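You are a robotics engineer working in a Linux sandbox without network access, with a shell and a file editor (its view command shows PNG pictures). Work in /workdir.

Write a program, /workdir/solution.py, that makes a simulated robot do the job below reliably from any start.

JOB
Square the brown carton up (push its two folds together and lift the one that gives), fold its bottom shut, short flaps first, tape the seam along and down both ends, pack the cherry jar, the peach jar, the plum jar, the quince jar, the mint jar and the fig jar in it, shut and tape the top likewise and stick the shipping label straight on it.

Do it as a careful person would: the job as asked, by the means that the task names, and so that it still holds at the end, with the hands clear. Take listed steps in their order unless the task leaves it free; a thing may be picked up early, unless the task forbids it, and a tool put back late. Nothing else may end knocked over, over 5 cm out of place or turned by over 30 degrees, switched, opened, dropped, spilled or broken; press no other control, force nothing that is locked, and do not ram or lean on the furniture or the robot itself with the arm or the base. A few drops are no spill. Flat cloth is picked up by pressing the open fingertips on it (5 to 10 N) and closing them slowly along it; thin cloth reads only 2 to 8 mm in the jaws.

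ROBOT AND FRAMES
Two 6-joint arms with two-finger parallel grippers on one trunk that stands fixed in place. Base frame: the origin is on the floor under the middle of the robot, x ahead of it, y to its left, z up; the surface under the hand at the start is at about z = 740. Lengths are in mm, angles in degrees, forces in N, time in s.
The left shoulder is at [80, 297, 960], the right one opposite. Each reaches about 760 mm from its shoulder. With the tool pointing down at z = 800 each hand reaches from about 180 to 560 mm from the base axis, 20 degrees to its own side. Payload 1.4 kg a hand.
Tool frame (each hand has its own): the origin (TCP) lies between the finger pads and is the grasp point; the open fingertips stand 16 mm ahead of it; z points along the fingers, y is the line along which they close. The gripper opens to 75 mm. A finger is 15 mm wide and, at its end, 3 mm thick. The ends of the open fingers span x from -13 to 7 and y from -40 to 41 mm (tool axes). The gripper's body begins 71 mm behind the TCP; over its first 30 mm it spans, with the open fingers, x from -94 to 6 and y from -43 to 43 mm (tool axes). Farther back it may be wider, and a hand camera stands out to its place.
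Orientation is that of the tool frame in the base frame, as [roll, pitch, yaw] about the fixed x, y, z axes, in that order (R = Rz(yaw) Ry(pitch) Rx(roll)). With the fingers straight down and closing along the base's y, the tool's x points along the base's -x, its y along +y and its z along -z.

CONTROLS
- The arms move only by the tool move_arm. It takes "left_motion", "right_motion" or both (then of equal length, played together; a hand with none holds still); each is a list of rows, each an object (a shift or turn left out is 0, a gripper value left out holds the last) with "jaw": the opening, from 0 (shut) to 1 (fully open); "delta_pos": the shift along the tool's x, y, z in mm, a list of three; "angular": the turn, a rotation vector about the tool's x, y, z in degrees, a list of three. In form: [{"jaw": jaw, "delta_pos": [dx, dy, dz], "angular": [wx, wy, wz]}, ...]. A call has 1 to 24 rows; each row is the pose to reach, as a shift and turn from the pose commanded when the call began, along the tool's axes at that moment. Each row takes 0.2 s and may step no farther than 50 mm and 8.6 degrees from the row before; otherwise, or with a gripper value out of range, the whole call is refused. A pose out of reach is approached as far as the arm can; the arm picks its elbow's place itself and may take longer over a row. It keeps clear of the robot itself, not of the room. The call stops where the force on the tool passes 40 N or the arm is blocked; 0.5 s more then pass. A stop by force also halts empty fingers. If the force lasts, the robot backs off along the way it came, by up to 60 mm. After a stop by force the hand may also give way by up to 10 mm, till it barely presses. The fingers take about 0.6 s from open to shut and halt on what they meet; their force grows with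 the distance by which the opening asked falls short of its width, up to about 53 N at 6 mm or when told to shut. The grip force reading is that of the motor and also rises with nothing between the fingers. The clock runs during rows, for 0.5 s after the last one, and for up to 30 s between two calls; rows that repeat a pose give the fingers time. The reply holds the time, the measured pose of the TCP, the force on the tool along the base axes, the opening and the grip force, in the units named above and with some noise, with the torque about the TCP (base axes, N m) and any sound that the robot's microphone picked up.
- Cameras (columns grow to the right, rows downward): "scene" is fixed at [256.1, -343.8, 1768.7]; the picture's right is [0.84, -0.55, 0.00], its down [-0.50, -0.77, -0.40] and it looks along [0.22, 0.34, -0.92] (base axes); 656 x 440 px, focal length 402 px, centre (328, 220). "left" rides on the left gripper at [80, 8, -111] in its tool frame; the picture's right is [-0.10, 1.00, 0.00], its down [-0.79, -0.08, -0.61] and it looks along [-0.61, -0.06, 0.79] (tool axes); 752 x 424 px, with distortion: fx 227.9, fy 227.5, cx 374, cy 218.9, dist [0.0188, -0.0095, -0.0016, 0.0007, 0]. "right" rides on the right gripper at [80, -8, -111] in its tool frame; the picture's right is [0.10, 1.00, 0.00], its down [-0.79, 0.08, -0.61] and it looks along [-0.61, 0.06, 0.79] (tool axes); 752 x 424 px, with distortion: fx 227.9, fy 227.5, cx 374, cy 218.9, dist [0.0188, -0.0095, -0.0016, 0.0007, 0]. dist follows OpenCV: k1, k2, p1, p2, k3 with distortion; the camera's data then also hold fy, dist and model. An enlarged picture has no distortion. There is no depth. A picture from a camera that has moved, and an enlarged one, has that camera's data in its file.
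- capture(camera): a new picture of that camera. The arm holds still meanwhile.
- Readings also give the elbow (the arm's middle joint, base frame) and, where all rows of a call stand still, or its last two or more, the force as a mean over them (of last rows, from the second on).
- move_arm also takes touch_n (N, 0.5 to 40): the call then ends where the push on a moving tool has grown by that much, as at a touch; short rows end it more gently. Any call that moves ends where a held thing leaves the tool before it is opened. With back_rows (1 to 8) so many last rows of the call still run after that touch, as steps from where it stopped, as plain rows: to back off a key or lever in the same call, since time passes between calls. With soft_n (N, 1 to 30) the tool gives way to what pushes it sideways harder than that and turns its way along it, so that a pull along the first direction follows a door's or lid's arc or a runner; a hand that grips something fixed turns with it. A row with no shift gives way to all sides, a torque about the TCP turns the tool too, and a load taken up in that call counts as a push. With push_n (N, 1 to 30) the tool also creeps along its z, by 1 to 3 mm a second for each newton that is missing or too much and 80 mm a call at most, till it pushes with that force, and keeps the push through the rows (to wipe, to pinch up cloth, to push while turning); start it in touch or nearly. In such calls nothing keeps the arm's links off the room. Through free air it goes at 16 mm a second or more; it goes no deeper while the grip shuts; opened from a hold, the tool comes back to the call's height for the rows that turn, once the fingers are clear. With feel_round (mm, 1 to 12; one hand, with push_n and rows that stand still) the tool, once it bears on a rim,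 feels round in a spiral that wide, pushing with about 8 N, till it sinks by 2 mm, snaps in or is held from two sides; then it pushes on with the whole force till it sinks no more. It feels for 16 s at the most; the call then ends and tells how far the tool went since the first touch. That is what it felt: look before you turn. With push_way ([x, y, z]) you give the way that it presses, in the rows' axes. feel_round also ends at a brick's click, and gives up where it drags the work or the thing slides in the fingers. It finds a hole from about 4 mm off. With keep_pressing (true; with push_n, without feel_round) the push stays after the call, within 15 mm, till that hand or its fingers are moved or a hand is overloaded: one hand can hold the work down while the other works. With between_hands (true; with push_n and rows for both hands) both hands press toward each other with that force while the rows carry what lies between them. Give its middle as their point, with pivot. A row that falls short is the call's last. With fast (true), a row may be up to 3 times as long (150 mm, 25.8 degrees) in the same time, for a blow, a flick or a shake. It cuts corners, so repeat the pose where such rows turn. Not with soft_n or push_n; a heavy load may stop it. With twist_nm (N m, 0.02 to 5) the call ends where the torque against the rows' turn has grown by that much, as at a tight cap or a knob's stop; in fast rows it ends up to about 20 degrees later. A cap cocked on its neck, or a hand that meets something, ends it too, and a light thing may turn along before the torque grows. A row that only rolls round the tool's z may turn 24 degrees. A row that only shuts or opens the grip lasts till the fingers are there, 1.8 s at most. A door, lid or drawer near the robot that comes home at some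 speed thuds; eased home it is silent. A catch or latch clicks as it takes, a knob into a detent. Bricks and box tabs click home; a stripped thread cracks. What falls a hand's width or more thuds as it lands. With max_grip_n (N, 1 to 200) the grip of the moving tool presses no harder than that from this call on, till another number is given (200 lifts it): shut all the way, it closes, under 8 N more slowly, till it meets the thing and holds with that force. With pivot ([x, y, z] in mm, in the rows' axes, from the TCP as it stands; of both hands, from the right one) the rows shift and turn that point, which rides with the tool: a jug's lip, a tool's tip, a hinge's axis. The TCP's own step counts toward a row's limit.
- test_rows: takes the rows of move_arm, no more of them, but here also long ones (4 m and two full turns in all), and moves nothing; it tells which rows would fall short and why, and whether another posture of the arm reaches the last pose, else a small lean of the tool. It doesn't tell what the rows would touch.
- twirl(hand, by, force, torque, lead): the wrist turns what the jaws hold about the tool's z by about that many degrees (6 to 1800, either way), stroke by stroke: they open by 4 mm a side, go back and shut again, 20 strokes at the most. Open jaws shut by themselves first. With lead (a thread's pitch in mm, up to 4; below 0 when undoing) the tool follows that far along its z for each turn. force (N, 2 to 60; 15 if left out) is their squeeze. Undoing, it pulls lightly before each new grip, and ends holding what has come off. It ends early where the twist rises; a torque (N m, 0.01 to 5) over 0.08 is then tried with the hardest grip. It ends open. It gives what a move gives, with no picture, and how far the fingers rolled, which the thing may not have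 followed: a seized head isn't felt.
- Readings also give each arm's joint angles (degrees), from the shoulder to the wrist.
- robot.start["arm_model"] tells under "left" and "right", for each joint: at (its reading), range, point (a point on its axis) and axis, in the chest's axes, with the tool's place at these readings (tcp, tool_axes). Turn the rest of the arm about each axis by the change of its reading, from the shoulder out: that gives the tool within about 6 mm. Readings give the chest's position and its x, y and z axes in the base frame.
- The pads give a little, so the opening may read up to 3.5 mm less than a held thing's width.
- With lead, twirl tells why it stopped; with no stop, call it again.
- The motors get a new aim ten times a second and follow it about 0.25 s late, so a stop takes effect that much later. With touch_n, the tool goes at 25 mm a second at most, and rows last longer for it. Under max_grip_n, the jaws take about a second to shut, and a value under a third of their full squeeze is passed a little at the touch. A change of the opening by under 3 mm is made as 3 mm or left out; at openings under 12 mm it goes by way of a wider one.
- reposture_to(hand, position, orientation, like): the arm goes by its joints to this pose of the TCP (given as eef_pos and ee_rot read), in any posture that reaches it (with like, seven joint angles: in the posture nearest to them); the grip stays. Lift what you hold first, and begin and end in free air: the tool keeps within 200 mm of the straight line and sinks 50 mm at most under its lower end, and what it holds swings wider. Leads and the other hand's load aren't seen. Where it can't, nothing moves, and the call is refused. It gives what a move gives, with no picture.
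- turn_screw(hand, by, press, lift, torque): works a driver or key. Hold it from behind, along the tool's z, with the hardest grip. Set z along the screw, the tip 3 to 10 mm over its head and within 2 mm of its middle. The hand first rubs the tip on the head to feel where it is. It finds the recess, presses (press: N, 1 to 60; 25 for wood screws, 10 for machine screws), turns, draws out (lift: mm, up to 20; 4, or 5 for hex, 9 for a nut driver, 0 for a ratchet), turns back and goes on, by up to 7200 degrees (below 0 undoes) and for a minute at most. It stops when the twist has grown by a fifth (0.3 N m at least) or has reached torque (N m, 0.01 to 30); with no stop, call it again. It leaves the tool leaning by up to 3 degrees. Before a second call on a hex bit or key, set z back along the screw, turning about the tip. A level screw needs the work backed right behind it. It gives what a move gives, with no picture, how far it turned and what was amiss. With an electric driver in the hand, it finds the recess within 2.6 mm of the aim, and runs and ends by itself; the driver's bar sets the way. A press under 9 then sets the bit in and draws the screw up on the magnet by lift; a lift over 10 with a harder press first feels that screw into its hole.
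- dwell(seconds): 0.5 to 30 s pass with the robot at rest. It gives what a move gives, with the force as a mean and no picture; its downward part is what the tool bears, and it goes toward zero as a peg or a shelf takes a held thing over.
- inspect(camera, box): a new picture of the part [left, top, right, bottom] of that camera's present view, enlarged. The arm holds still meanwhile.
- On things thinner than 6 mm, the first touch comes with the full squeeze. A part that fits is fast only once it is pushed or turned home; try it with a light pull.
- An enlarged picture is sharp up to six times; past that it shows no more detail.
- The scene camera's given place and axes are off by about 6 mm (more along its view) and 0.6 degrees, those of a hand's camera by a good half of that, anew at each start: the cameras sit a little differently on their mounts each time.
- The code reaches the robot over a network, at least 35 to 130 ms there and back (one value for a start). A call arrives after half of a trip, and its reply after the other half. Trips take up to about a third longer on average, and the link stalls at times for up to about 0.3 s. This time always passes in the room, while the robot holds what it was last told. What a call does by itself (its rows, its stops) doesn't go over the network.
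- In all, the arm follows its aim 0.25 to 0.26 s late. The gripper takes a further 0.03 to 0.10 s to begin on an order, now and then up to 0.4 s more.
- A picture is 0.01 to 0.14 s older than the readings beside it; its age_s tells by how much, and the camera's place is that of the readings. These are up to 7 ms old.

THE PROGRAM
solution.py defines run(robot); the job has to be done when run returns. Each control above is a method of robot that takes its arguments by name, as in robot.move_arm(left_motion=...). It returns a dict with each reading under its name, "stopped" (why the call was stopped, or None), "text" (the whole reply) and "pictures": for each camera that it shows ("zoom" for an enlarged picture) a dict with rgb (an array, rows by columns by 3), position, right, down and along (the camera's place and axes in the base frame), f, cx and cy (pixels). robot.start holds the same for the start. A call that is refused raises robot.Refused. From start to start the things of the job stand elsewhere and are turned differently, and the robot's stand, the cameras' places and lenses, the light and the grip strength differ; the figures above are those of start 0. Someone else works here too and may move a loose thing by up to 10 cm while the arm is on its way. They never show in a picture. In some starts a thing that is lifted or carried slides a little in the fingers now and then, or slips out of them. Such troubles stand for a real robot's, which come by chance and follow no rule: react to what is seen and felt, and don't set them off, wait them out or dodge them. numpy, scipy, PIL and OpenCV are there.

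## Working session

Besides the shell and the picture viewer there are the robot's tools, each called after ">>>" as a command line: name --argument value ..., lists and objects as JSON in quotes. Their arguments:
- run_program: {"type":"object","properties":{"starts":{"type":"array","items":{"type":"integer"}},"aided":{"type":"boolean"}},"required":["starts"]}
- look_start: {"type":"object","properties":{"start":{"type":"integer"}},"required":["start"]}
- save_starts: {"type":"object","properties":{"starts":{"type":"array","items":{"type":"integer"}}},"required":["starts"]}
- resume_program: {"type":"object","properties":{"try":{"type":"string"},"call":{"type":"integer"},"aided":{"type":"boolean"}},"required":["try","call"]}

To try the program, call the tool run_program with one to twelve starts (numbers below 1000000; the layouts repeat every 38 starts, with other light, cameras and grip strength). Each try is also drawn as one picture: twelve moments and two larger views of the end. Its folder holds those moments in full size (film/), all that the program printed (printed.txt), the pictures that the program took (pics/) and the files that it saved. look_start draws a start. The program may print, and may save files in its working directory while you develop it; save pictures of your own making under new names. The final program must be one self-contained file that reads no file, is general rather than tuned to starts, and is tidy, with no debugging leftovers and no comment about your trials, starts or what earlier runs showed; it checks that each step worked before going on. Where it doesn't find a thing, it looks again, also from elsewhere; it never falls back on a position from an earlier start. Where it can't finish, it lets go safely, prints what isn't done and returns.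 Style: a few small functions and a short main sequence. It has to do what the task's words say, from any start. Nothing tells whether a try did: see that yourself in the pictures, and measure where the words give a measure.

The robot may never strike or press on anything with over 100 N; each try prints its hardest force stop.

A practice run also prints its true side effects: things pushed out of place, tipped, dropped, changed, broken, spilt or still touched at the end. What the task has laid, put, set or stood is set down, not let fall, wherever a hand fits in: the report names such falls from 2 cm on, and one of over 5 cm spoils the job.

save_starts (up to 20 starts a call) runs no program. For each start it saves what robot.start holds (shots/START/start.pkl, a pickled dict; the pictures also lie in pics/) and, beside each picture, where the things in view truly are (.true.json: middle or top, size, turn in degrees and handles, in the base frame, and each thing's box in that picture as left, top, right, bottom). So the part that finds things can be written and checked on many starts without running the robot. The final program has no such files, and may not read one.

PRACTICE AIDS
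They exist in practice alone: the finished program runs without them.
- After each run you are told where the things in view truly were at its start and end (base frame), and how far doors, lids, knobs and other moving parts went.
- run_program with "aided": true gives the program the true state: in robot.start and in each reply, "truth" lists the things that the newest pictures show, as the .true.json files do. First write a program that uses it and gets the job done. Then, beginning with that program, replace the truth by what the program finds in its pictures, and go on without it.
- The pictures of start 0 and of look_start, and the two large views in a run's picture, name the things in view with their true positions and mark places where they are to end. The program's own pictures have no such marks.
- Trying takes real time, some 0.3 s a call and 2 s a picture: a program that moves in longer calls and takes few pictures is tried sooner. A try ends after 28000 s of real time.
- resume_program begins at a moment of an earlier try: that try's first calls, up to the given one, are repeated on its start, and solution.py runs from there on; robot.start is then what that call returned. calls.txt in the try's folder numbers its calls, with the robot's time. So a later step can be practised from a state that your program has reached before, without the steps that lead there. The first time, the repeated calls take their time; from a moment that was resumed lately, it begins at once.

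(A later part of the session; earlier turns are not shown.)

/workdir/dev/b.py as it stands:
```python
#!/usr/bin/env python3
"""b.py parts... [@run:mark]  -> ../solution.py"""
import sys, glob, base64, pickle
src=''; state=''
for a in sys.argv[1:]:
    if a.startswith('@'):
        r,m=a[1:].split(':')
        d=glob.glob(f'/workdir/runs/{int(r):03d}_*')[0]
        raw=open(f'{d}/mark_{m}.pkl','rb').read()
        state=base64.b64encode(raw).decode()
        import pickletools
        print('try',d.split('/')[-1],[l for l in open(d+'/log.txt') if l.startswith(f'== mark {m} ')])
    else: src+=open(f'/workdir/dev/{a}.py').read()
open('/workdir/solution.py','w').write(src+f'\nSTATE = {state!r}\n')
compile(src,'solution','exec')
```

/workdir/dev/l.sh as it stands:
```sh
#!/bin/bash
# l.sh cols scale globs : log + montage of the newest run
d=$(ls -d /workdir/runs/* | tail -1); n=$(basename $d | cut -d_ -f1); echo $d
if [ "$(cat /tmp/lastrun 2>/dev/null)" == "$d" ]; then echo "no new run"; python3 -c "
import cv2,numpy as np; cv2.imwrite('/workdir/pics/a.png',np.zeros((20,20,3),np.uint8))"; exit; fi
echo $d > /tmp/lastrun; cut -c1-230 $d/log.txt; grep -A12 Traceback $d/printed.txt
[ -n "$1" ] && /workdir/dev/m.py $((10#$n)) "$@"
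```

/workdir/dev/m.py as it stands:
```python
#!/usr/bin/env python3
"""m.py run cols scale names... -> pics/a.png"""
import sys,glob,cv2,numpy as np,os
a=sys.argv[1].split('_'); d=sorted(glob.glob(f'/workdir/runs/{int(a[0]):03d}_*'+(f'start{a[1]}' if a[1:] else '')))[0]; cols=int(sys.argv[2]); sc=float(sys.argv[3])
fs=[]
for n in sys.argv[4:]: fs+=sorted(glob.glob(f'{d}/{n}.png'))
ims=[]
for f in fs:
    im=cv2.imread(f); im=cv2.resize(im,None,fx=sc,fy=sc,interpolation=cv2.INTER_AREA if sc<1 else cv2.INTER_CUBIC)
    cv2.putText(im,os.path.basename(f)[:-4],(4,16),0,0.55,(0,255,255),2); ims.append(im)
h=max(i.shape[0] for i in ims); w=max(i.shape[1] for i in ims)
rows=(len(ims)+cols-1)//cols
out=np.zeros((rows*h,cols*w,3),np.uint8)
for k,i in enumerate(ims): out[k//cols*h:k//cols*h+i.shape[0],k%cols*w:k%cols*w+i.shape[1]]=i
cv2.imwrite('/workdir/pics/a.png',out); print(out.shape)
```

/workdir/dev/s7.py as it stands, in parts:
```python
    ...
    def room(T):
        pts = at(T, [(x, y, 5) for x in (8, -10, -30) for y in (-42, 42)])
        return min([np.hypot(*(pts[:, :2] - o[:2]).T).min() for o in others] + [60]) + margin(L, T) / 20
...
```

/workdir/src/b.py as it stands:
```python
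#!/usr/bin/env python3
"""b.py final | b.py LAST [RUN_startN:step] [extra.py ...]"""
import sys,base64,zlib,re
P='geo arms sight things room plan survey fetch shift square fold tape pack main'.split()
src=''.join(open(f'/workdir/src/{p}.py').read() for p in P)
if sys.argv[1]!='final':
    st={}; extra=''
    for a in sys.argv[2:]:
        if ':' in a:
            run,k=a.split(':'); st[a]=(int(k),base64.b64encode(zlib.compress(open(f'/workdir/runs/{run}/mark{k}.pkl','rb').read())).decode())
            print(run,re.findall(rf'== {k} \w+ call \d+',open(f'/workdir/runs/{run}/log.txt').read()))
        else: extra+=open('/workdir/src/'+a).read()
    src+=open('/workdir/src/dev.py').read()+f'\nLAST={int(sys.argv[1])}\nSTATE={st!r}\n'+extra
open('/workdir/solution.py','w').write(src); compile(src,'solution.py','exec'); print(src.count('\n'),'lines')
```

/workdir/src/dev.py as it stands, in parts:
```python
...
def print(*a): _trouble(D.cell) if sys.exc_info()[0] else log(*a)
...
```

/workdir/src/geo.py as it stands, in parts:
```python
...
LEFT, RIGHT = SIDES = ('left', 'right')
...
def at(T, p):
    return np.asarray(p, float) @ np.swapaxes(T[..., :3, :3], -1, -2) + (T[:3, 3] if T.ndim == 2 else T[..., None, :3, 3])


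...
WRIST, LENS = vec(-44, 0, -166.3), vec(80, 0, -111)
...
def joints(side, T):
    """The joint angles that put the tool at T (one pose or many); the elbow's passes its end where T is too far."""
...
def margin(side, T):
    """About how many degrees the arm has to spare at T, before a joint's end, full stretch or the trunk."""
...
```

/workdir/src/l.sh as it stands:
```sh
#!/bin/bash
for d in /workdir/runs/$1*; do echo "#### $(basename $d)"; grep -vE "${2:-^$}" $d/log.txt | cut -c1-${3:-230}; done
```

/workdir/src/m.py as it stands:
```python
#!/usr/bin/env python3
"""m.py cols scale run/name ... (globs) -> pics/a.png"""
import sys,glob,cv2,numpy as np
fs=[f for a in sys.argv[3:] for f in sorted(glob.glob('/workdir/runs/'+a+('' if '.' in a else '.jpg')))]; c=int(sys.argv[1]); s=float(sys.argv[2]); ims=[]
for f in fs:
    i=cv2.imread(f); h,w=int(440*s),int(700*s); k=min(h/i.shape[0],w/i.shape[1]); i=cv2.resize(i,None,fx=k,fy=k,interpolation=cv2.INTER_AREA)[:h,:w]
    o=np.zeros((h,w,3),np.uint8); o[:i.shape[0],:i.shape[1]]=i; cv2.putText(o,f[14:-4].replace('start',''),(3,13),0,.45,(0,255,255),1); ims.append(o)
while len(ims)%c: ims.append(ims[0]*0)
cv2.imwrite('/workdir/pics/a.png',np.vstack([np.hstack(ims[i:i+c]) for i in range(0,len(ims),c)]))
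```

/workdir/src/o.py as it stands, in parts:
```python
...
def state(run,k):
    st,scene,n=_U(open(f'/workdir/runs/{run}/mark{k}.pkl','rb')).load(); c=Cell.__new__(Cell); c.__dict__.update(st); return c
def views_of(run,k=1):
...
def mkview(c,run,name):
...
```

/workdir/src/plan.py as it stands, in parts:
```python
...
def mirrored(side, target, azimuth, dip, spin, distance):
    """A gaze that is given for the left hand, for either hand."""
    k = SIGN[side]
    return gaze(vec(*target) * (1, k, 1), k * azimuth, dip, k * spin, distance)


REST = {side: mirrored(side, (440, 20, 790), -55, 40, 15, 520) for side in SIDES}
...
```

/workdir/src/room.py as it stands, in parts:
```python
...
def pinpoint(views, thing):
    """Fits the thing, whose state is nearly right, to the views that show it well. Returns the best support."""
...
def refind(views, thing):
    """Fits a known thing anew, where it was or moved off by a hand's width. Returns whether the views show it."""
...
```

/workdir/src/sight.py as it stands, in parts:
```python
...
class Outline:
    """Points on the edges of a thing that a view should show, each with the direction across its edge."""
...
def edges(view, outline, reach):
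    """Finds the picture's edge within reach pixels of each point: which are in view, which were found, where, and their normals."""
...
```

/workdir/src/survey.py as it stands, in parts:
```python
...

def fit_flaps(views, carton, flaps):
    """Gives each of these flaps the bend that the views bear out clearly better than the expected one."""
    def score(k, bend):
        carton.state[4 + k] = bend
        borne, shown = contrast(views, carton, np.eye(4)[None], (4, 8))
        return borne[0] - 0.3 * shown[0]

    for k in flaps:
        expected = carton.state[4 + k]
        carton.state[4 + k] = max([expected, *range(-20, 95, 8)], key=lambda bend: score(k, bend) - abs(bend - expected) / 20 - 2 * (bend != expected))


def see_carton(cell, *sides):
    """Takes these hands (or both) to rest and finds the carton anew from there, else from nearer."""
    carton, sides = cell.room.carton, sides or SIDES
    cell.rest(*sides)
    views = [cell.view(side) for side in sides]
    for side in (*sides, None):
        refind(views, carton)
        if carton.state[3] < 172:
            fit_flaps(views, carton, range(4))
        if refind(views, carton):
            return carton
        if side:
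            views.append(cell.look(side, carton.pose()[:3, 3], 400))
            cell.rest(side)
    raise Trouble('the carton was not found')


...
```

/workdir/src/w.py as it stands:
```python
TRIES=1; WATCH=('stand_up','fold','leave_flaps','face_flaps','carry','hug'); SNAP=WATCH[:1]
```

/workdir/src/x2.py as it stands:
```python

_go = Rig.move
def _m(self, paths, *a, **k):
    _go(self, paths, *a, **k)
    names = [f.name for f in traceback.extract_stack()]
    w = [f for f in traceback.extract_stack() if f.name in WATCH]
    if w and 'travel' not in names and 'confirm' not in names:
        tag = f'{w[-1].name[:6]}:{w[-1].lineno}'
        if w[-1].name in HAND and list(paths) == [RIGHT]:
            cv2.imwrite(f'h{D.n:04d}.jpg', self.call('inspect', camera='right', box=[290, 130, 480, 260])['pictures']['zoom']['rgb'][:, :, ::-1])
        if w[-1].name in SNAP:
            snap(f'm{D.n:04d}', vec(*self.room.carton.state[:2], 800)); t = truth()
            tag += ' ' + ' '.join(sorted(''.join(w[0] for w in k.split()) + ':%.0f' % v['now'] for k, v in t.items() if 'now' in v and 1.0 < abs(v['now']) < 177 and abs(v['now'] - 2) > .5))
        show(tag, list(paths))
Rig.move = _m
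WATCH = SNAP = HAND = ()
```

View /workdir/pics/a.png

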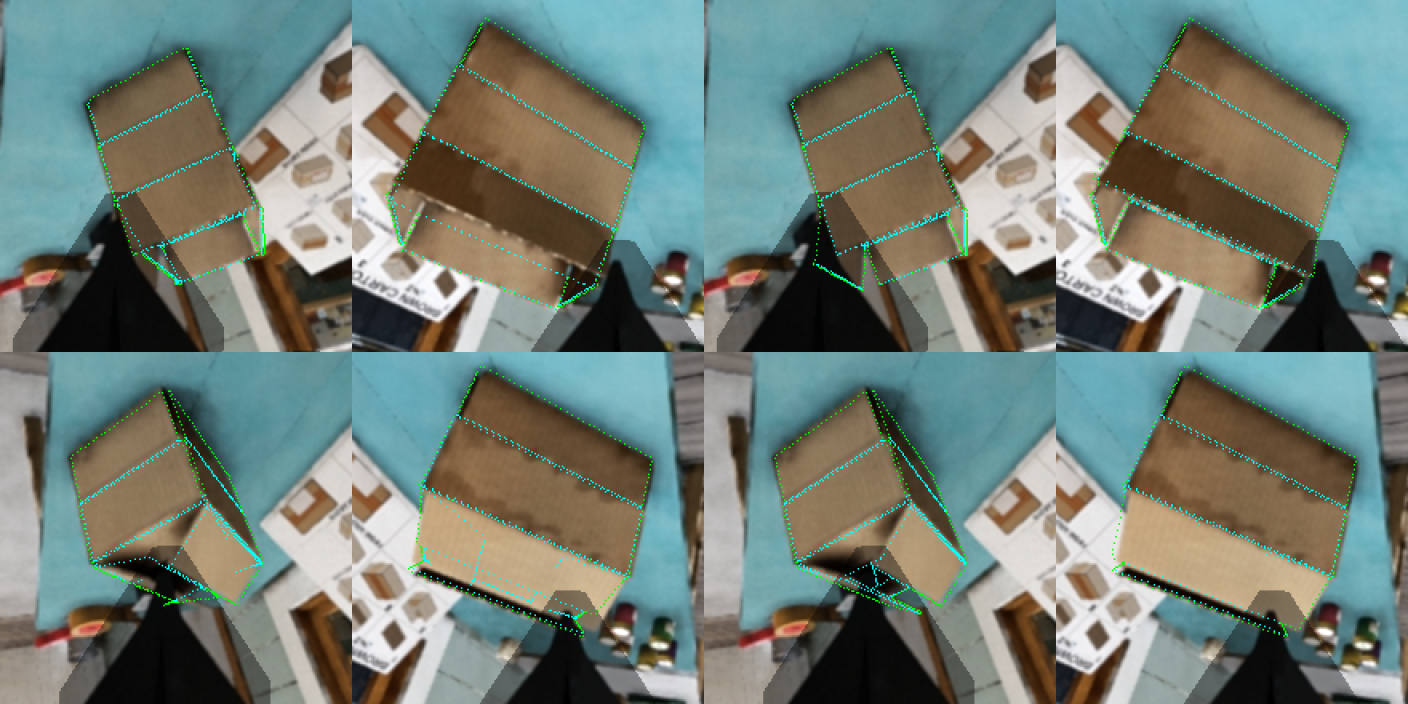

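```bash
cd /workdir/src; cat > t.py <<'E'
from o import *
for k,names,tr in ((4,('191_left','192_right'),(-21,0,0,1)),(5,('232_left','233_right'),(-12,83,0,85)),(6,('270_left','271_right'),(53,87,53,87))):
    c=state('069_start9',k); vs=[mkview(c,'069_start9',n) for n in names]; b=c.room.carton
    b.state[4:8]=tr; pinpoint(vs,b); print(b.state)
    for f in range(4):
        b.state[4:8]=tr; out=[]
        for bend in range(-28,95,6):
            b.state[4+f]=bend; s=0
            for v in vs:
                seen,found,_,_=edges(v,Outline(v,b,b.state,7),1.5); s+=found.sum()-.7*seen.sum()
            out.append(round(s))
        print(f,tr[f],range(-28,95,6)[np.argmax(out)],np.array(out)-max(out))
print(REST[LEFT][:3,3],margin(LEFT,REST[LEFT]),at(REST[LEFT],LENS),joints(LEFT,REST[LEFT]))
for az in (-65,-55,-45):
  for dip in (35,40,45,50):
    print(az,dip,[(d,int(margin(LEFT,T)),at(T,LENS).round().astype(int).tolist(),T[:3,3].round().astype(int).tolist()) for d in (480,540) for T in [mirrored(LEFT,(440,20,880),az,dip,15,d)]])
E
python3 t.py
```

```text
[525.8 -43.8 -49.1  92.2 -20.2   0.4  -0.5   4.9   0.    0.    0.    0. ]
0 -21 68 [ -67  -13   -1  -31  -69  -70  -77  -79  -78  -42  -64 -100  -88  -83  -59  -21    0  -35  -46  -58  -89]
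1 0 -4 [-71 -70 -64 -37   0 -16 -29 -52 -71 -93 -96 -95 -95 -91 -78 -33 -13  -9 -11 -24 -27]
2 0 2 [ -79  -73  -81  -54  -35    0  -57  -85 -120 -134 -144 -137 -142 -143 -136  -51  -17  -36  -31  -23  -23]
3 1 8 [-61 -50 -41 -34 -15  -3   0 -15 -12 -10 -23 -27 -26 -46 -58 -49 -49 -46 -47 -60 -61]
[427.7 -26.4 -90.6  88.8 -10.9  83.1  -3.2  82.8   0.    0.    0.    0. ]
0 -12 -10 [-149 -132  -76    0  -23  -24  -21  -17  -19  -60  -66  -85  -81  -86  -88  -97 -105 -111 -120 -126 -133]
1 83 86 [-111 -106 -103  -72  -79  -55  -46  -52  -52  -51  -19  -13   -9   -7   -7   -9  -13  -12  -30    0  -32]
2 0 2 [ -50  -93  -82  -65  -15    0  -77 -124 -123 -119 -109 -104  -76  -45  -35  -43  -53  -54  -59  -56  -53]
3 85 86 [-46 -38 -19 -30 -21 -18 -11 -17 -22 -38 -25 -30 -28 -29 -34 -11  -6 -13 -13   0 -29]
[449.1 -40.3 -40.6  89.6  53.4  90.   54.5  88.9   0.    0.    0.    0. ]
0 53 50 [-211 -188 -177 -157  -80  -39  -69  -67  -53  -35  -34  -34   -4    0  -18  -79  -94 -110 -123 -144 -186]
1 87 92 [-30 -43 -39 -46 -61 -52 -65 -46 -47 -54 -64 -69 -61 -66 -53 -16 -16 -17 -13  -2   0]
2 53 62 [-175 -151 -163 -146 -120 -105  -95 -103  -98 -100  -62  -49  -59  -19  -18    0   -8  -15  -28  -40  -65]
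3 87 92 [-28 -25 -24 -22 -17 -12 -15 -12 -13 -10 -12 -12 -13 -16 -19 -22 -21 -18 -14  -3   0]
[ 274.7  234.1 1077.9] 16.031827809227224 [ 211.5  346.3 1124.2] [ 10.  -27.2 105.9  72.   68.8 -52.7]
-65 35 [(480, 4, [274, 376, 1155], [318, 252, 1120]), (540, -15, [253, 421, 1190], [297, 296, 1155])]
-65 40 [(480, 0, [285, 353, 1189], [327, 232, 1142]), (540, -18, [265, 395, 1227], [308, 273, 1181])]
-65 45 [(480, -7, [297, 328, 1219], [337, 210, 1162]), (540, -28, [279, 366, 1262], [319, 249, 1205])]
-65 50 [(480, -20, [310, 300, 1248], [348, 187, 1180]), (540, -34, [293, 335, 1294], [332, 222, 1226])]
-55 35 [(480, 12, [214, 342, 1155], [280, 227, 1120]), (540, -5, [186, 382, 1190], [252, 267, 1155])]
-55 40 [(480, 6, [229, 321, 1189], [292, 209, 1142]), (540, -9, [203, 359, 1227], [266, 247, 1181])]
-55 45 [(480, -1, [245, 298, 1219], [306, 190, 1162]), (540, -18, [221, 333, 1262], [282, 224, 1205])]
-55 50 [(480, -13, [263, 273, 1248], [321, 169, 1180]), (540, -33, [241, 304, 1294], [298, 200, 1226])]
-45 35 [(480, 16, [162, 298, 1155], [246, 196, 1120]), (540, 3, [127, 333, 1190], [211, 231, 1155])]
-45 40 [(480, 9, [180, 280, 1189], [262, 181, 1142]), (540, -3, [147, 313, 1227], [229, 213, 1181])]
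-45 45 [(480, 0, [200, 260, 1219], [279, 164, 1162]), (540, -14, [170, 290, 1262], [249, 194, 1205])]
-45 50 [(480, -11, [222, 238, 1248], [296, 146, 1180]), (540, -32, [195, 265, 1294], [269, 173, 1226])]
```

```bash
cd /workdir/src; ./e <<'E'
fn('survey.py','fit_flaps','''def fit_flaps(views, carton):
    """Gives each upper flap the bend whose edges the views bear out best, leaning toward the expected one."""
    def score(k, bend):
        carton.state[k] = bend
        return sum(found.sum() - 0.62 * seen.sum() for seen, found, _, _ in (edges(view, Outline(view, carton, carton.state, 7), 1.5) for view in views))

    for k, expected in zip(range(4, 8), carton.state[4:8].copy()):
        carton.state[k] = max([expected, *range(-28, 95, 6)], key=lambda bend: score(k, bend) - 0.4 * abs(bend - expected))
''')
sub('survey.py','fit_flaps(views, carton, range(4))','fit_flaps(views, carton)')
open('w.py','w').write("TRIES=1; WATCH=('draw_tape','press_seam','hug','put','take'); SNAP=WATCH[:2]\n")
E
cat > t.py <<'E'
from o import *
for k,names,tr in ((4,('191_left','192_right'),(-20,0,0,0)),(5,('232_left','233_right'),(-12,83,0,83)),(6,('270_left','271_right'),(52,83,52,83)),(6,('270_left','271_right'),(90,90,90,90)),(5,('232_left','233_right'),(0,0,0,0)),(4,('191_left','192_right'),(0,83,0,83))):
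    c=state('069_start9',k); vs=[mkview(c,'069_start9',n) for n in names]; b=c.room.carton
    b.state[4:8]=tr; t=time.time(); print(refind(vs,b),end=' '); fit_flaps(vs,b); print(refind(vs,b),b.state[:8],time.time()-t)
E
python3 t.py; ./b.py 7 069_start9:6 x2.py w.py
```

```text
True True [525.9 -43.3 -49.   92.1 -20.2   0.3  -1.    8.2] 2.5601015090942383
True True [427.7 -26.4 -90.7  88.7 -10.9  83.4  -3.   82.8] 2.4469926357269287
True True [449.  -40.2 -40.6  89.7  53.5  87.7  54.5  90.5] 2.1120243072509766
True True [449.  -40.3 -40.6  89.6  53.   91.5  54.5  88.9] 4.069231748580933
True True [427.1 -26.4 -90.6  88.7 -10.9  45.   -2.4   0. ] 2.218946695327759
True True [525.3 -41.7 -49.3  91.4 -20.1  74.8   0.9  41.6] 1.621861457824707
069_start9 ['== 6 end call 234']
1874 lines
```

>>> resume_program --try "069_start9" --call 234 --aided true

```text
start 9: the program ran to its end; ended at 675 s after 102 calls; force stops 0; side effects: none; picture: runs/070_start9/film.png
truly, at the start (base frame, mm): brown carton middle [508.0, 115.0, 742.0], turned -87.0 degrees; cherry jar middle [434.0, 298.0, 770.0], turned 159.0 degrees; brown carton inside top [468.0, 113.0, 818.0], turned -87.0 degrees; peach jar middle [330.0, 244.0, 770.0], turned -130.0 degrees; plum jar middle [525.0, 525.0, 770.0], turned -178.0 degrees; quince jar middle [695.0, 195.0, 770.0], turned 15.0 degrees; mint jar middle [350.0, 395.0, 770.0], turned -92.0 degrees; fig jar middle [594.0, 511.0, 770.0], turned -88.0 degrees; shipping label middle [552.0, -402.0, 815.0], turned -97.0 degrees; brown carton back bottom flap middle [433.0, -39.0, 751.0], turned to 0.0 degrees (shut 90.0, open 0.0); brown carton right bottom flap middle [439.0, -74.0, 744.0], turned to -0.0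 degrees (shut 90.0, open 0.0); brown carton front bottom flap middle [424.0, 110.0, 742.0], turned to 0.0 degrees (shut 90.0, open 0.0); brown carton left bottom flap middle [426.0, 146.0, 748.0], turned to 0.0 degrees (shut 90.0, open 0.0); brown carton back wall middle [516.0, -35.0, 751.0], turned to 178.0 degrees (shut 90.0, open 0.0); brown carton left wall middle [506.0, 150.0, 748.0], turned to 2.0 degrees (shut 90.0, open 0.0); brown carton back top flap middle [600.0, -30.0, 751.0], turned to 0.0 degrees (shut 90.0, open 0.0)
truly, at the end (base frame, mm): brown carton middle [386.0, 54.0, 787.0], turned 1.0 degrees; cherry jar middle [425.0, 338.0, 770.0], turned -133.0 degrees; peach jar middle [470.0, 398.0, 770.0], turned -29.0 degrees; plum jar middle [350.0, 504.0, 770.0], turned 100.0 degrees; quince jar middle [407.0, 552.0, 770.0], turned 137.0 degrees; mint jar middle [350.0, 395.0, 770.0], turned -92.0 degrees; fig jar middle [457.0, 472.0, 770.0], turned -39.0 degrees; shipping label middle [552.0, -402.0, 815.0], turned -97.0 degrees; brown carton back top flap middle [389.0, -99.0, 871.0], turned to 0.7 degrees (shut 90.0, open 0.0); brown carton left top flap middle [277.0, -25.0, 867.0], turned to 1.3 degrees (shut 90.0, open 0.0); brown carton front top flap middle [386.0, 53.0, 871.0], turned to 1.2 degrees (shut 90.0, open 0.0); brown carton back wall middle [389.0, -100.0, 788.0], turned to 90.2 degrees (shut 90.0, open 0.0); brown carton left wall middle [276.0, -26.0, 788.0], turned to 89.8 degrees (shut 90.0, open 0.0); brown carton right top flap middle [499.0, -21.0, 867.0], turned to 0.9 degrees (shut 90.0, open 0.0); brown carton back bottom flap middle [389.0, -62.0, 742.0], turned to 89.9 degrees (shut 90.0, open 0.0); brown carton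 left bottom flap middle [314.0, -25.0, 746.0], turned to 89.9 degrees (shut 90.0, open 0.0)
truly, parts that move: brown carton back bottom flap turns from 90 (shut) to 0 (open) degrees: 0 at the start, -42.3 to 90.4 on the way, 89.9 at the end; brown carton right bottom flap turns from 90 (shut) to 0 (open) degrees: -0 at the start, -0.1 to 137.6 on the way, 89.9 at the end; brown carton front bottom flap turns from 90 (shut) to 0 (open) degrees: 0 at the start, -0.1 to 90.3 on the way, 90.2 at the end; brown carton left bottom flap turns from 90 (shut) to 0 (open) degrees: 0 at the start, 0 to 140.4 on the way, 89.9 at the end; brown carton back wall turns from 90 (shut) to 0 (open) degrees: 178 at the start, 45 to 178 on the way, 90.2 at the end; brown carton left wall turns from 90 (shut) to 0 (open) degrees: 2 at the start, 2 to 135 on the way, 89.8 at the end; brown carton back top flap turns from 90 (shut) to 0 (open) degrees: 0 at the start, -7 to 1.7 on the way, 0.7 at the end; brown carton left top flap turns from 90 (shut) to 0 (open) degrees: 0 at the start, -1.2 to 1.3 on the way, 1.3 at the end
```

```bash
cd /workdir/src; ./l.sh 070
```

```text
#### 070_start9
== 6 tape_seam call 234 t 0
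 at [451 -43 -41] ease 11
 [238] take:1062 | r [385 -650 755] off [3 -1 1] P[1 0 -1] w54.6
 [239] take:1064 | r [386 -650 754] off [4 -1 0] P[1 0 -0] w22.0
 [240] take:1067 | r [383 -646 766] off [0 3 -0] P[-1 -0 3] w22.0
 [248] press_:1575 bbf:57 bw:90 fbf:60 lbf:88 rbf:88 rw:90 | l [410 -4 940] off [-0 3 -3] P[0 -1 -1] w71.0
 [250] press_:1575 bbf:71 bw:90 fbf:72 lbf:89 rbf:88 rw:90 | l [411 -7 931] off [1 1 -3] P[0 -0 -6] w59.1
 [252] press_:1575 bbf:86 bw:90 fbf:85 lbf:89 rbf:89 rw:90 | l [412 -7 918] off [2 1 -5] P[-0 0 -8] w50.4
 [254] press_:1575 bbf:90 bw:90 fbf:90 lbf:90 rbf:90 rw:90 | l [408 -9 910] off [-2 -1 -3] P[1 -0 -17] w47.6
 [256] draw_t:1584 bbf:90 bw:90 fbf:90 lbf:90 rbf:90 rw:90 | r [552 -137 848] off [-9 1 -3] P[1 1 -1] w22.0
 [258] draw_t:1585 bbf:90 bw:90 fbf:90 lbf:90 rbf:90 rw:90 | r [549 -125 853] off [1 1 1] P[-3 3 0] w22.0
 [260] draw_t:1586 bbf:90 bw:90 fbf:90 lbf:90 rbf:90 rw:90 | r [547 -115 919] off [-2 11 9] P[-3 2 -1] w22.0
 [262] draw_t:1587 bbf:90 bw:90 fbf:90 lbf:90 rbf:90 rw:90 | r [556 -128 942] off [8 -2 9] P[0 -0 -1] w22.0
 [264] draw_t:1588 bbf:90 bw:90 fbf:90 lbf:90 rbf:90 rw:90 | r [528 -109 928] off [-2 2 0] P[0 0 -0] w22.0
 [266] draw_t:1589 bbf:90 bw:90 fbf:90 lbf:90 rbf:90 rw:90 | r [524 -104 923] off [-1 2 -1] P[-1 -0 -5] w22.0
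 [268] draw_t:1590 bbf:90 bw:90 fbf:90 lbf:90 rbf:90 rw:90 | l [409 -8 915] off [-1 0 3] P[2 -1 -3] w47.6
 [270] draw_t:1590 bbf:90 bw:90 fbf:90 lbf:90 rbf:90 rw:90 | l [413 -8 941] off [3 -0 3] P[-1 1 -1] w47.6
 [272] draw_t:1591 bbf:90 bw:90 fbf:90 lbf:90 rbf:90 rw:90 | l [483 24 956] off [33 -9 1] P[-3 -1 -1] w0.0
 [274] draw_t:1592 bbf:90 fbf:90 lbf:90 rbf:90 rw:90 | l [453 36 915] off [3 3 -1] P[1 -2 -1] w0.0
 [276] draw_t:1592 bbf:90 fbf:90 lbf:90 rbf:90 rw:90 | l [453 36 912] off [3 3 -3] P[1 -1 -9] w0.0
 [278] draw_t:1593 bbf:90 fbf:90 lbf:90 rbf:90 rw:90 | r [358 24 917] off [-14 -1 -7] P[0 -0 -2] w22.0
 [280] draw_t:1594 bbf:90 fbf:90 lbf:90 rbf:90 rw:90 | r [366 19 926] off [0 -12 1] P[7 2 -5] w22.0
 [282] draw_t:1595 bbf:90 fbf:90 ftf:1 lbf:90 rbf:90 rw:90 | r [345 47 894] off [-3 1 2] P[5 0 -2] w22.0
 [284] draw_t:1596 bbf:90 fbf:90 ftf:1 lbf:90 rbf:90 rw:90 | r [355 36 893] off [1 -4 2] P[7 -0 -2] w22.0
 [286] draw_t:1597 bbf:90 fbf:90 ftf:1 lbf:90 rbf:90 rw:90 | r [357 39 854] off [3 -1 4] P[6 -1 -3] w22.0
 [288] draw_t:1598 bbf:90 fbf:90 ftf:1 lbf:90 rbf:90 rw:90 | r [332 53 969] off [-5 -2 -2] P[-2 -0 1] w22.0
 [289] heard: snap
 [290] draw_t:1599 bbf:90 fbf:90 ftf:1 lbf:90 rbf:90 rw:90 | r [325 -99 992] off [-3 -4 0] P[5 2 -7] w21.7
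 put tape gun r [421 -585 38] -> [421 -585 38] w 21.7
 [297] put:1077 | r [540 -574 769] off [-0 -6 1] P[2 1 -0] w21.7
 [298] put:1078 | r [387 -653 759] off [2 -3 5] P[2 0 -3] w54.9
 [299] put:1079 | r [386 -649 830] off [1 2 5] P[-1 -0 0] w54.9
 [304] s6 est [450 -42 -40 90 78 93 89 92] true [448 -46 861] az -40 up -1.00 bbf:90 btf:2 bw:90 fbf:90 lbf:90 rbf:90 rw:90
== 7 turn_over call 304 t 587
 shift ['left', 'right'] to [435 -60] 0 ease 15
 [310] hug:1230 | l [503 22 859] off [-1 -0 -2] P[1 -0 0] w0.0 | r [396 -107 861] off [-0 -1 -0] P[6 1 -4] w0.0
 [311] hug:1231 | l [505 17 861] off [3 -3 0] P[-9 -9 1] w0.0 | r [399 -105 860] off [0 -2 -2] P[10 11 -1] w0.0
 [314] hug:1232 | l [385 19 863] off [0 -2 9] P[2 -15 -2] w0.0 | r [386 -141 854] off [1 -1 -0] P[1 14 0] w0.0
 [315] hug:1233 | l [388 21 858] off [3 0 4] P[-1 -4 -3] w0.0 | r [387 -143 852] off [2 -3 -2] P[0 1 -0] w0.0
 [316] hug:1234 | l [385 58 854] off [-0 3 -0] P[-1 1 -0] w0.0 | r [384 -175 854] off [-1 0 -0] P[-1 -2 1] w0.0
 shift ['left', 'right'] to [435 -20] 0 ease 16
 [325] hug:1230 | l [383 28 856] off [1 0 -0] P[3 -3 -3] w0.0 | r [386 -138 855] off [-2 2 -1] P[2 1 -1] w0.0
 [326] hug:1231 | l [383 24 856] off [1 -0 -0] P[-1 -12 1] w0.0 | r [388 -136 855] off [-0 0 -1] P[-1 12 1] w0.0
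 [329] hug:1232 | l [387 59 798] off [2 -1 2] P[2 -13 1] w0.0 | r [386 -101 795] off [1 -0 -0] P[2 13 1] w0.0
 [330] hug:1233 | l [389 62 796] off [4 2 -0] P[-0 -2 -1] w0.0 | r [389 -101 793] off [4 -1 -3] P[-1 1 -0] w0.0
 [331] hug:1234 | l [384 95 796] off [-1 -0 0] P[-1 1 -1] w0.0 | r [385 -135 797] off [0 0 1] P[-1 -2 0] w0.0
 [336] s7 est [387 -20 1 90 2 3 -0 7] true [387 -23 787] az 1 up 1.00 bbf:90 btf:1 bw:90 ftf:1 lbf:90 ltf:1 lw:90 rtf:1
== 8 end call 336 t 672
```

```bash
cd /workdir/src; ./m.py 4 0.5 '070*/m025[79]' '070*/m026[15]' '070*/m027[1579]' '070*/m028[579]' '070*/s6'
```

```text
(no output)
```

View /workdir/pics/a.png

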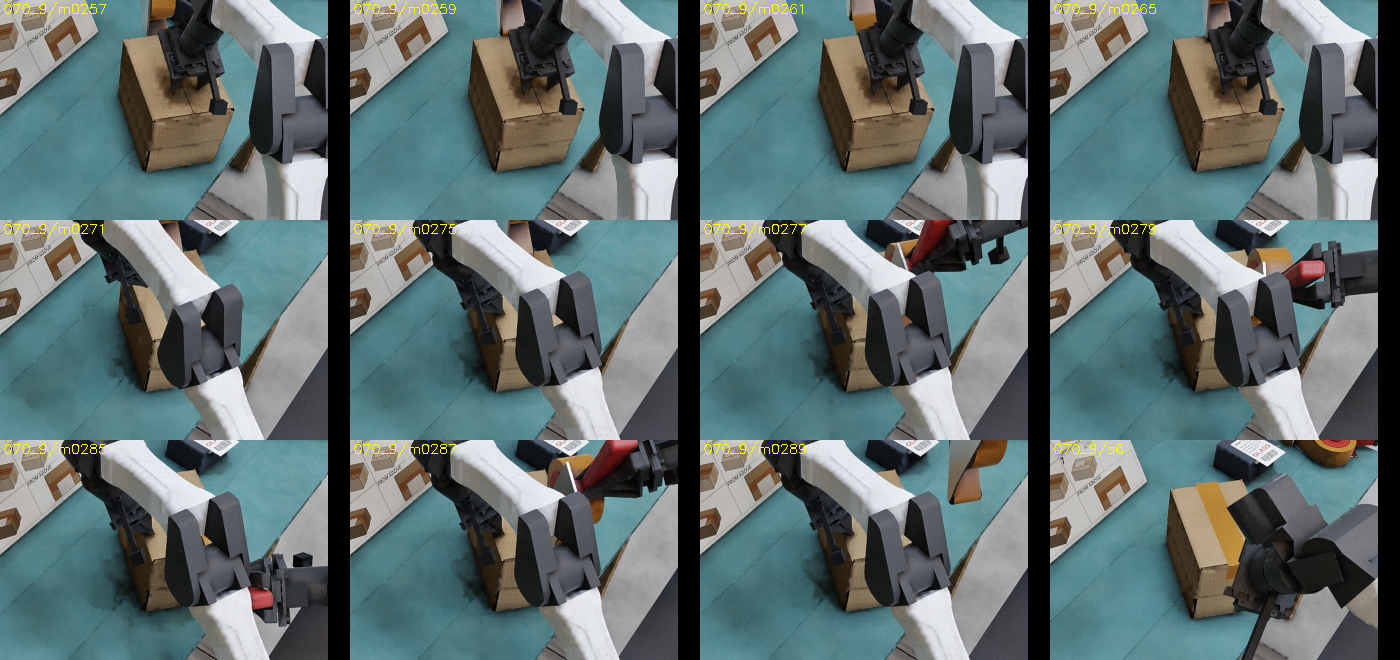

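```bash
cd /workdir/src; ls ../runs/070_start9/pics | grep -E 'left.png|right.png' | tr '\n' ' '; cat > v.py <<'E'
#!/usr/bin/env python3
"""v.py RUN cols zoom x0,y0,x1,y1 names...: hand pictures turned upright"""
import sys,glob,cv2,numpy as np
run=glob.glob('/workdir/runs/'+sys.argv[1]+'*')[0]; c=int(sys.argv[2]); z=float(sys.argv[3]); x0,y0,x1,y1=map(int,sys.argv[4].split(',')); ims=[]
for n in sys.argv[5:]:
    f=glob.glob(f'{run}/pics/{n}_*.png')[0]; i=cv2.imread(f)[y0:y1,x0:x1][::-1,::-1]; i=cv2.resize(np.clip(i*(115/i.mean()),0,255).astype(np.uint8),None,fx=z,fy=z,interpolation=cv2.INTER_CUBIC); cv2.putText(i,n,(3,13),0,.5,(0,255,255),1); ims.append(i)
while len(ims)%c: ims.append(ims[0]*0)
cv2.imwrite('/workdir/pics/a.png',np.vstack([np.hstack(ims[i:i+c]) for i in range(0,len(ims),c)]))
E
chmod +x v.py
```

```text
276_right.png 285_left.png 286_right.png 345_left.png 346_right.png 351_left.png 352_right.png 363_left.png 364_right.png 367_left.png 368_right.png 379_left.png 380_right.png 
```

```bash
cd /workdir/src; ./v.py 070 4 1.6 270,20,490,240 345 346 351 352 363 364 379 380
```

```text
(no output)
```

View /workdir/pics/a.png

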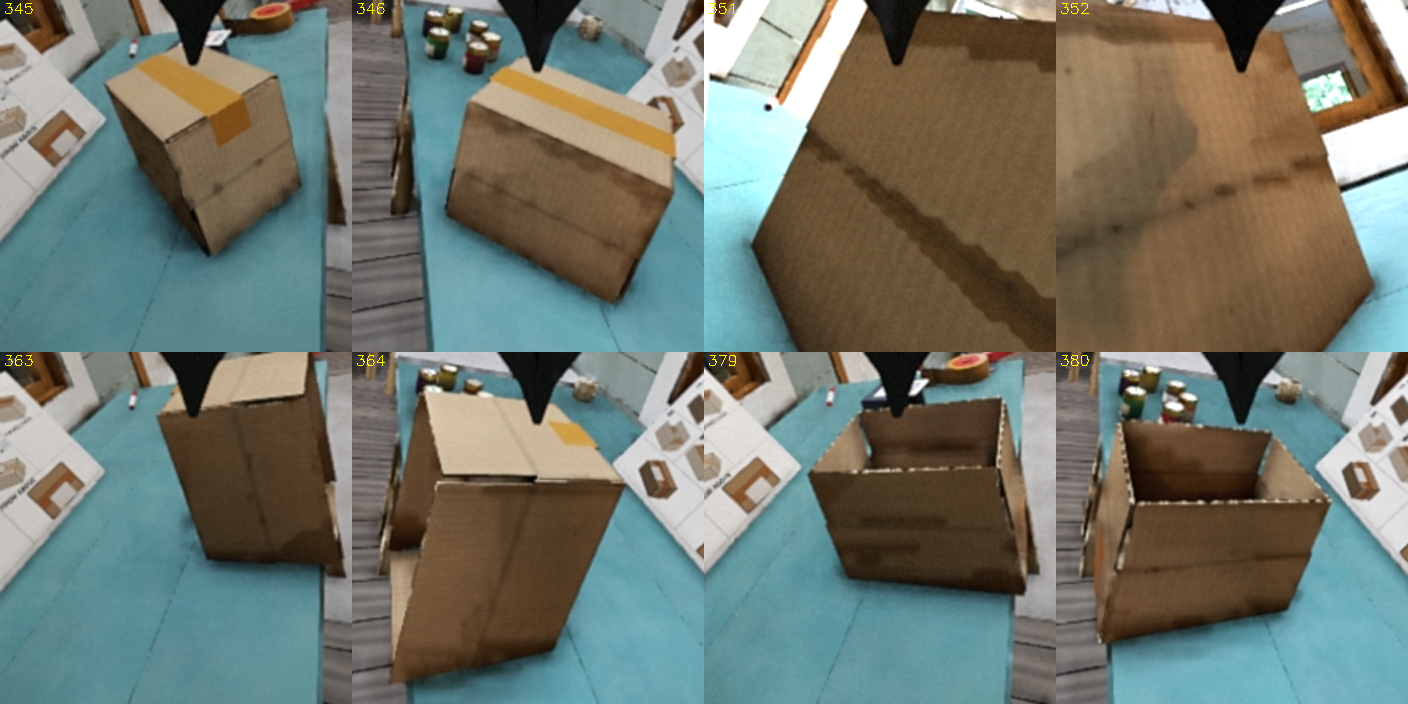

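```bash
cd /workdir/src; echo "TRIES=3; WATCH=('pack_jar','fold_top_shorts','fold_top_longs'); SNAP=()" > w.py; ./b.py 13 070_start9:8 x2.py w.py
```

```text
070_start9 ['== 8 end call 336']
1874 lines
```

>>> resume_program --try "070_start9" --call 336 --aided true

```text
start 9: the program ran to its end; ended at 1391 s after 345 calls; force stops 0; side effects: none; picture: runs/071_start9/film.png
truly, at the start (base frame, mm): brown carton middle [508.0, 115.0, 742.0], turned -87.0 degrees; cherry jar middle [434.0, 298.0, 770.0], turned 159.0 degrees; brown carton inside top [468.0, 113.0, 818.0], turned -87.0 degrees; peach jar middle [330.0, 244.0, 770.0], turned -130.0 degrees; plum jar middle [525.0, 525.0, 770.0], turned -178.0 degrees; quince jar middle [695.0, 195.0, 770.0], turned 15.0 degrees; mint jar middle [350.0, 395.0, 770.0], turned -92.0 degrees; fig jar middle [594.0, 511.0, 770.0], turned -88.0 degrees; shipping label middle [552.0, -402.0, 815.0], turned -97.0 degrees; brown carton back bottom flap middle [433.0, -39.0, 751.0], turned to 0.0 degrees (shut 90.0, open 0.0); brown carton right bottom flap middle [439.0, -74.0, 744.0], turned to -0.0 degrees (shut 90.0, open 0.0); brown carton front bottom flap middle [424.0, 110.0, 742.0], turned to 0.0 degrees (shut 90.0, open 0.0); brown carton left bottom flap middle [426.0, 146.0, 748.0], turned to 0.0 degrees (shut 90.0, open 0.0); brown carton back wall middle [516.0, -35.0, 751.0], turned to 178.0 degrees (shut 90.0, open 0.0); brown carton left wall middle [506.0, 150.0, 748.0], turned to 2.0 degrees (shut 90.0, open 0.0); brown carton back top flap middle [600.0, -30.0, 751.0], turned to 0.0 degrees (shut 90.0, open 0.0)
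truly, at the end (base frame, mm): brown carton middle [493.0, 28.0, 787.0], turned -46.0 degrees; cherry jar middle [464.0, 2.0, 774.0], turned 84.0 degrees; quince jar middle [408.0, -54.0, 774.0], turned 142.0 degrees; mint jar middle [518.0, -47.0, 778.0], turned 102.0 degrees; fig jar middle [461.0, -107.0, 778.0], turned -30.0 degrees; shipping label middle [552.0, -402.0, 815.0], turned -97.0 degrees; red tape gun middle [557.0, -552.0, 789.0], turned -177.0 degrees; label feeder middle [578.0, -406.0, 777.0], turned -97.0 degrees; brown carton left top flap middle [386.0, 28.0, 831.0], turned to 86.9 degrees (shut 90.0, open 0.0); brown carton left wall middle [360.0, 56.0, 787.0], turned to 89.8 degrees (shut 90.0, open 0.0); brown carton front top flap middle [485.0, 21.0, 870.0], turned to 17.0 degrees (shut 90.0, open 0.0); brown carton back top flap middle [403.0, -58.0, 857.0], turned to 50.6 degrees (shut 90.0, open 0.0); brown carton right wall middle [514.0, -106.0, 787.0], turned to 89.8 degrees (shut 90.0, open 0.0); brown carton right top flap middle [488.0, -78.0, 831.0], turned to 87.1 degrees (shut 90.0, open 0.0); brown carton back wall middle [382.0, -78.0, 787.0], turned to 90.2 degrees (shut 90.0, open 0.0)
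truly, parts that move: brown carton back bottom flap turns from 90 (shut) to 0 (open) degrees: 0 at the start, 0 to 90.4 on the way, 90 at the end; brown carton right bottom flap turns from 90 (shut) to 0 (open) degrees: -0 at the start, -0 to 90.3 on the way, 89.7 at the end; brown carton front bottom flap turns from 90 (shut) to 0 (open) degrees: 0 at the start, 0 to 90.3 on the way, 90 at the end; brown carton left bottom flap turns from 90 (shut) to 0 (open) degrees: 0 at the start, 0 to 90.4 on the way, 89.7 at the end; brown carton back wall turns from 90 (shut) to 0 (open) degrees: 178 at the start, 90.1 to 178 on the way, 90.2 at the end; brown carton left wall turns from 90 (shut) to 0 (open) degrees: 2 at the start, 2 to 89.8 on the way, 89.8 at the end; brown carton back top flap turns from 90 (shut) to 0 (open) degrees: 0 at the start, -0.9 to 90.3 on the way, 50.6 at the end; brown carton right wall turns from 90 (shut) to 0 (open) degrees: 89.8 at the start, 89.8 to 89.9 on the way, 89.8 at the end
```

```bash
cd /workdir/src; ./l.sh 071 'pack_j:16[5-9]|xx' 210 | grep -vE 'pack_j:' | head -70;  ./l.sh 071 | grep pack_j | head -18
```

```text
#### 071_start9
== 8 pack_jars call 336 t 0
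 shift ['left'] to [450 140] -15 ease 15
 at [453 133 -16] ease 14
 at [453 131 -17] ease 14
 at [452 132 -17] ease 14
 at [451 133 -16] ease 14
 at [452 133 -17] ease 14
 at [451 133 -17] ease 14
 [457] s8 est [452 134 -16 93 60 6 -1 3] true [454 128 787] az -16 up 1.00 btf:-1 bw:90 ftf:1 lbf:90 ltf:1 lw:90 rtf:1
== 9 fold_top_shorts call 457 t 923
 shift ['left'] to [420 -20] -75 ease 11
 [461] fold_t:1515 | l [480 204 874] off [-1 -1 0] P[5 -1 -7] w39.9
 [462] fold_t:1515 | l [483 205 875] off [2 -1 1] P[4 -1 -6] w2.4
 [463] fold_t:1515 | l [509 -8 877] off [13 -1 3] P[-1 -3 -3] w2.4
 [464] fold_t:1515 | l [508 -8 876] off [-1 0 -2] P[3 -1 -3] w2.4
 [465] fold_t:1515 | l [513 -7 876] off [4 1 -2] P[1 -1 -2] w29.4
 [466] fold_t:1515 | l [512 -10 947] off [4 -2 -0] P[-2 3 2] w29.4
 at [429 -20 -74] ease 8
 [474] fold_t:1516 | l [396 102 887] off [2 1 0] P[2 -2 -4] w0.0 | r [463 -139 886] off [-0 2 -1] P[0 0 2] w0.0
 [475] fold_t:1516 | l [400 92 888] off [4 -1 1] P[2 -3 -3] w0.0 | r [462 -131 887] off [1 2 -0] P[-0 2 1] w0.0
 [476] fold_t:1516 | l [401 88 886] off [3 3 -1] P[1 -4 -3] w0.0 | r [461 -129 885] off [3 -3 -2] P[-0 2 0] w0.0
 [477] fold_t:1516 | l [404 82 883] off [4 5 -2] P[1 -4 -2] w0.0 | r [462 -124 881] off [5 -7 -4] P[-1 4 -1] w0.0
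 [478] fold_t:1516 | l [403 75 880] off [0 5 -3] P[2 -5 -3] w0.0 | r [457 -116 880] off [2 -6 -3] P[-1 5 -1] w0.0
 [479] fold_t:1516 | l [405 68 876] off [0 5 -3] P[2 -5 -4] w0.0 | r [454 -111 877] off [2 -8 -3] P[-1 7 -4] w0.0
 [480] fold_t:1516 | l [408 61 872] off [1 5 -3] P[2 -5 -5] w0.0 | r [452 -103 871] off [1 -7 -4] P[-1 6 -4] w0.0
 [481] fold_t:1516 | l [409 55 866] off [1 4 -4] P[2 -3 -4] w0.0 | r [450 -97 863] off [2 -6 -7] P[-1 4 -3] w0.0
 [482] fold_t:1516 | l [410 50 860] off [0 4 -4] P[1 -3 -4] w0.0 | r [448 -94 858] off [1 -7 -6] P[-1 4 -6] w0.0
 [483] fold_t:1516 | l [411 47 855] off [0 5 -2] P[2 -4 -7] w0.0 | r [448 -90 851] off [1 -8 -7] P[-0 3 -6] w0.0
 [484] fold_t:1516 | l [411 44 849] off [-0 5 -2] P[2 -3 -7] w0.0 | r [447 -89 845] off [1 -9 -5] P[-0 3 -6] w0.0
 [485] fold_t:1516 | l [411 42 842] off [-0 5 -2] P[2 -3 -7] w0.0 | r [447 -88 839] off [1 -10 -5] P[0 3 -5] w0.0
 [486] fold_t:1516 | l [414 40 837] off [2 3 0] P[-0 -1 -6] w0.0 | r [446 -86 835] off [1 -8 -2] P[1 3 -7] w0.0
 [487] fold_t:1516 | l [414 40 830] off [2 3 0] P[-0 0 -6] w0.0 | r [445 -84 829] off [-0 -6 -1] P[1 2 -6] w0.0
 [489] fold_t:1516 | l [403 65 891] off [-1 -0 -1] P[-1 1 3] w0.0 | r [454 -105 892] off [1 1 1] P[-1 -1 3] w0.0
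 [490] fold_t:1516 | l [409 63 944] off [5 -2 3] P[-2 1 2] w0.0 | r [455 -105 942] off [2 0 0] P[-1 -0 3] w0.0
 [497] fold_t:1520 | r [430 47 877] off [-1 2 -0] P[1 3 -1] w0.0
 [498] fold_t:1522 | r [445 -7 838] off [-3 4 -4] P[0 -1 -4] w0.0
 [502] fold_t:1523 | l [334 28 903] off [2 -0 1] P[3 -2 -4] w0.0
 [503] fold_t:1524 | l [342 28 902] off [1 -2 0] P[4 -1 -2] w0.0
 [504] fold_t:1524 | l [347 28 898] off [-3 -5 -2] P[5 -1 -3] w0.0
 [505] fold_t:1524 | l [356 31 895] off [-3 -5 -1] P[7 -1 -4] w0.0
 [506] fold_t:1524 | l [365 32 889] off [-2 -6 -1] P[5 1 -4] w0.0
 [507] fold_t:1525 | r [453 -35 931] off [-1 0 -0] P[-1 -3 5] w0.0
 [510] fold_t:1528 | l [374 34 883] off [0 -6 -1] P[3 1 -4] w0.0
 [511] fold_t:1528 | l [382 35 876] off [2 -7 0] P[2 1 -4] w0.0
 [512] fold_t:1528 | l [387 37 869] off [3 -6 2] P[2 0 -6] w0.0
 [513] fold_t:1528 | l [391 39 860] off [4 -5 2] P[0 1 -5] w0.0
 [514] fold_t:1528 | l [394 40 850] off [5 -4 3] P[-1 2 -5] w0.0
 [516] fold_t:1529 | l [354 35 906] off [1 1 1] P[-3 2 3] w0.0
 [517] fold_t:1529 | l [356 33 960] off [3 -2 5] P[-2 2 1] w0.0
 [521] s9 est [430 -19 -74 90 48 89 4 88] true [431 -26 787] az -74 up 1.00 btf:47 bw:90 ftf:1 ltf:86 lw:90 rbf:90 rtf:87 rw:90
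== 10 fold_top_longs call 521 t 1046
 shift ['left'] to [435 -20] -45 ease 9
 [525] fold_t:1536 | l [504 -4 876] off [-2 1 2] P[2 -4 -5] w39.9
 [526] fold_t:1536 | l [510 -5 876] off [4 -0 2] P[-0 -3 -3] w2.4
 [527] fold_t:1536 | l [488 21 876] off [-7 -8 2] P[4 1 -3] w2.4
 [528] fold_t:1536 | l [489 17 877] off [1 -4 1] P[-2 1 1] w2.4
 [529] fold_t:1536 | l [484 18 876] off [-3 -3 -0] P[-0 -0 -0] w29.4
 [530] fold_t:1536 | l [490 15 948] off [2 -6 2] P[-3 2 2] w29.4
 shift ['left', 'right'] to [435 -20] -45 ease 9
 [539] fold_t:1536 | l [484 30 797] off [-0 -0 1] P[1 -2 -1] w0.0 | r [358 -81 795] off [0 -2 -1] P[3 1 -4] w0.0
 [540] fold_t:1536 | l [484 24 796] off [2 -4 -0] P[-10 -8 2] w0.0 | r [358 -76 790] off [-2 0 -6] P[6 8 5] w0.0
 [541] fold_t:1536 | l [492 34 796] off [0 -3 0] P[-8 -6 2] w0.0 | r [373 -76 790] off [-5 1 -5] P[14 12 -1] w0.0
 [542] fold_t:1536 | l [495 38 797] off [3 1 2] P[0 -0 -1] w0.0 | r [371 -75 790] off [-7 2 -6] P[5 2 -2] w0.0
 [543] fold_t:1536 | l [519 61 798] off [3 -0 2] P[-1 1 1] w0.0 | r [350 -99 794] off [-3 2 -2] P[-1 -1 3] w0.0
 at [434 -23 -46] ease 9
 [553] fold_t:1537 | l [409 23 864] off [-4 -7 16] P[2 -9 -13] w0.0 | r [362 -17 895] off [-0 1 2] P[4 1 -4] w0.0
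 [554] fold_t:1538 | r [372 -11 887] off [2 0 2] P[3 2 -4] w0.0
 [555] fold_t:1538 | r [379 -5 876] off [2 1 2] P[3 1 -4] w0.0
 [556] fold_t:1538 | r [384 1 864] off [4 3 3] P[1 0 -4] w0.0
== 8 pack_jars call 336 t 0
 [340] pack_j:1634 | l [395 -95 875] off [-1 2 0] P[2 -1 -1] w39.9
 [341] pack_j:1634 | l [396 -99 875] off [1 -2 1] P[1 -0 -2] w2.4
 [342] pack_j:1634 | l [438 63 874] off [0 -1 -0] P[1 -1 -2] w2.4
 [343] pack_j:1634 | l [440 61 877] off [3 -2 3] P[2 -1 -3] w2.4
 [344] pack_j:1634 | l [441 62 877] off [3 -1 2] P[2 -1 -3] w29.7
 [345] pack_j:1634 | l [442 61 947] off [4 -2 3] P[-3 2 3] w29.7
 [351] pack_j:1636 | l [350 398 783] off [1 3 -0] P[-0 0 -5] w67.9
 [352] pack_j:1636 | l [351 399 783] off [2 4 -0] P[-0 0 -5] w48.6
 [353] pack_j:1636 | l [348 400 796] off [-1 5 1] P[-0 0 2] w48.6
 [358] pack_j:1640 | l [522 155 815] off [2 1 3] P[3 0 -4] w48.6
 [359] pack_j:1641 | l [523 154 804] off [3 -0 1] P[2 1 -3] w48.6
 [360] pack_j:1642 | l [523 156 803] off [4 2 0] P[1 0 -1] w72.8
 [361] pack_j:1645 | l [518 155 834] off [-1 1 0] P[-1 0 2] w72.8
 [362] pack_j:1646 | l [501 162 975] off [0 2 -1] P[-1 0 3] w72.8
 [373] pack_j:1636 | l [387 392 784] off [4 -2 1] P[1 -1 -5] w68.2
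 [374] pack_j:1636 | l [386 392 783] off [3 -1 0] P[1 -1 -5] w49.0
 [375] pack_j:1636 | l [383 391 796] off [-0 -3 1] P[-0 0 4] w49.0
```

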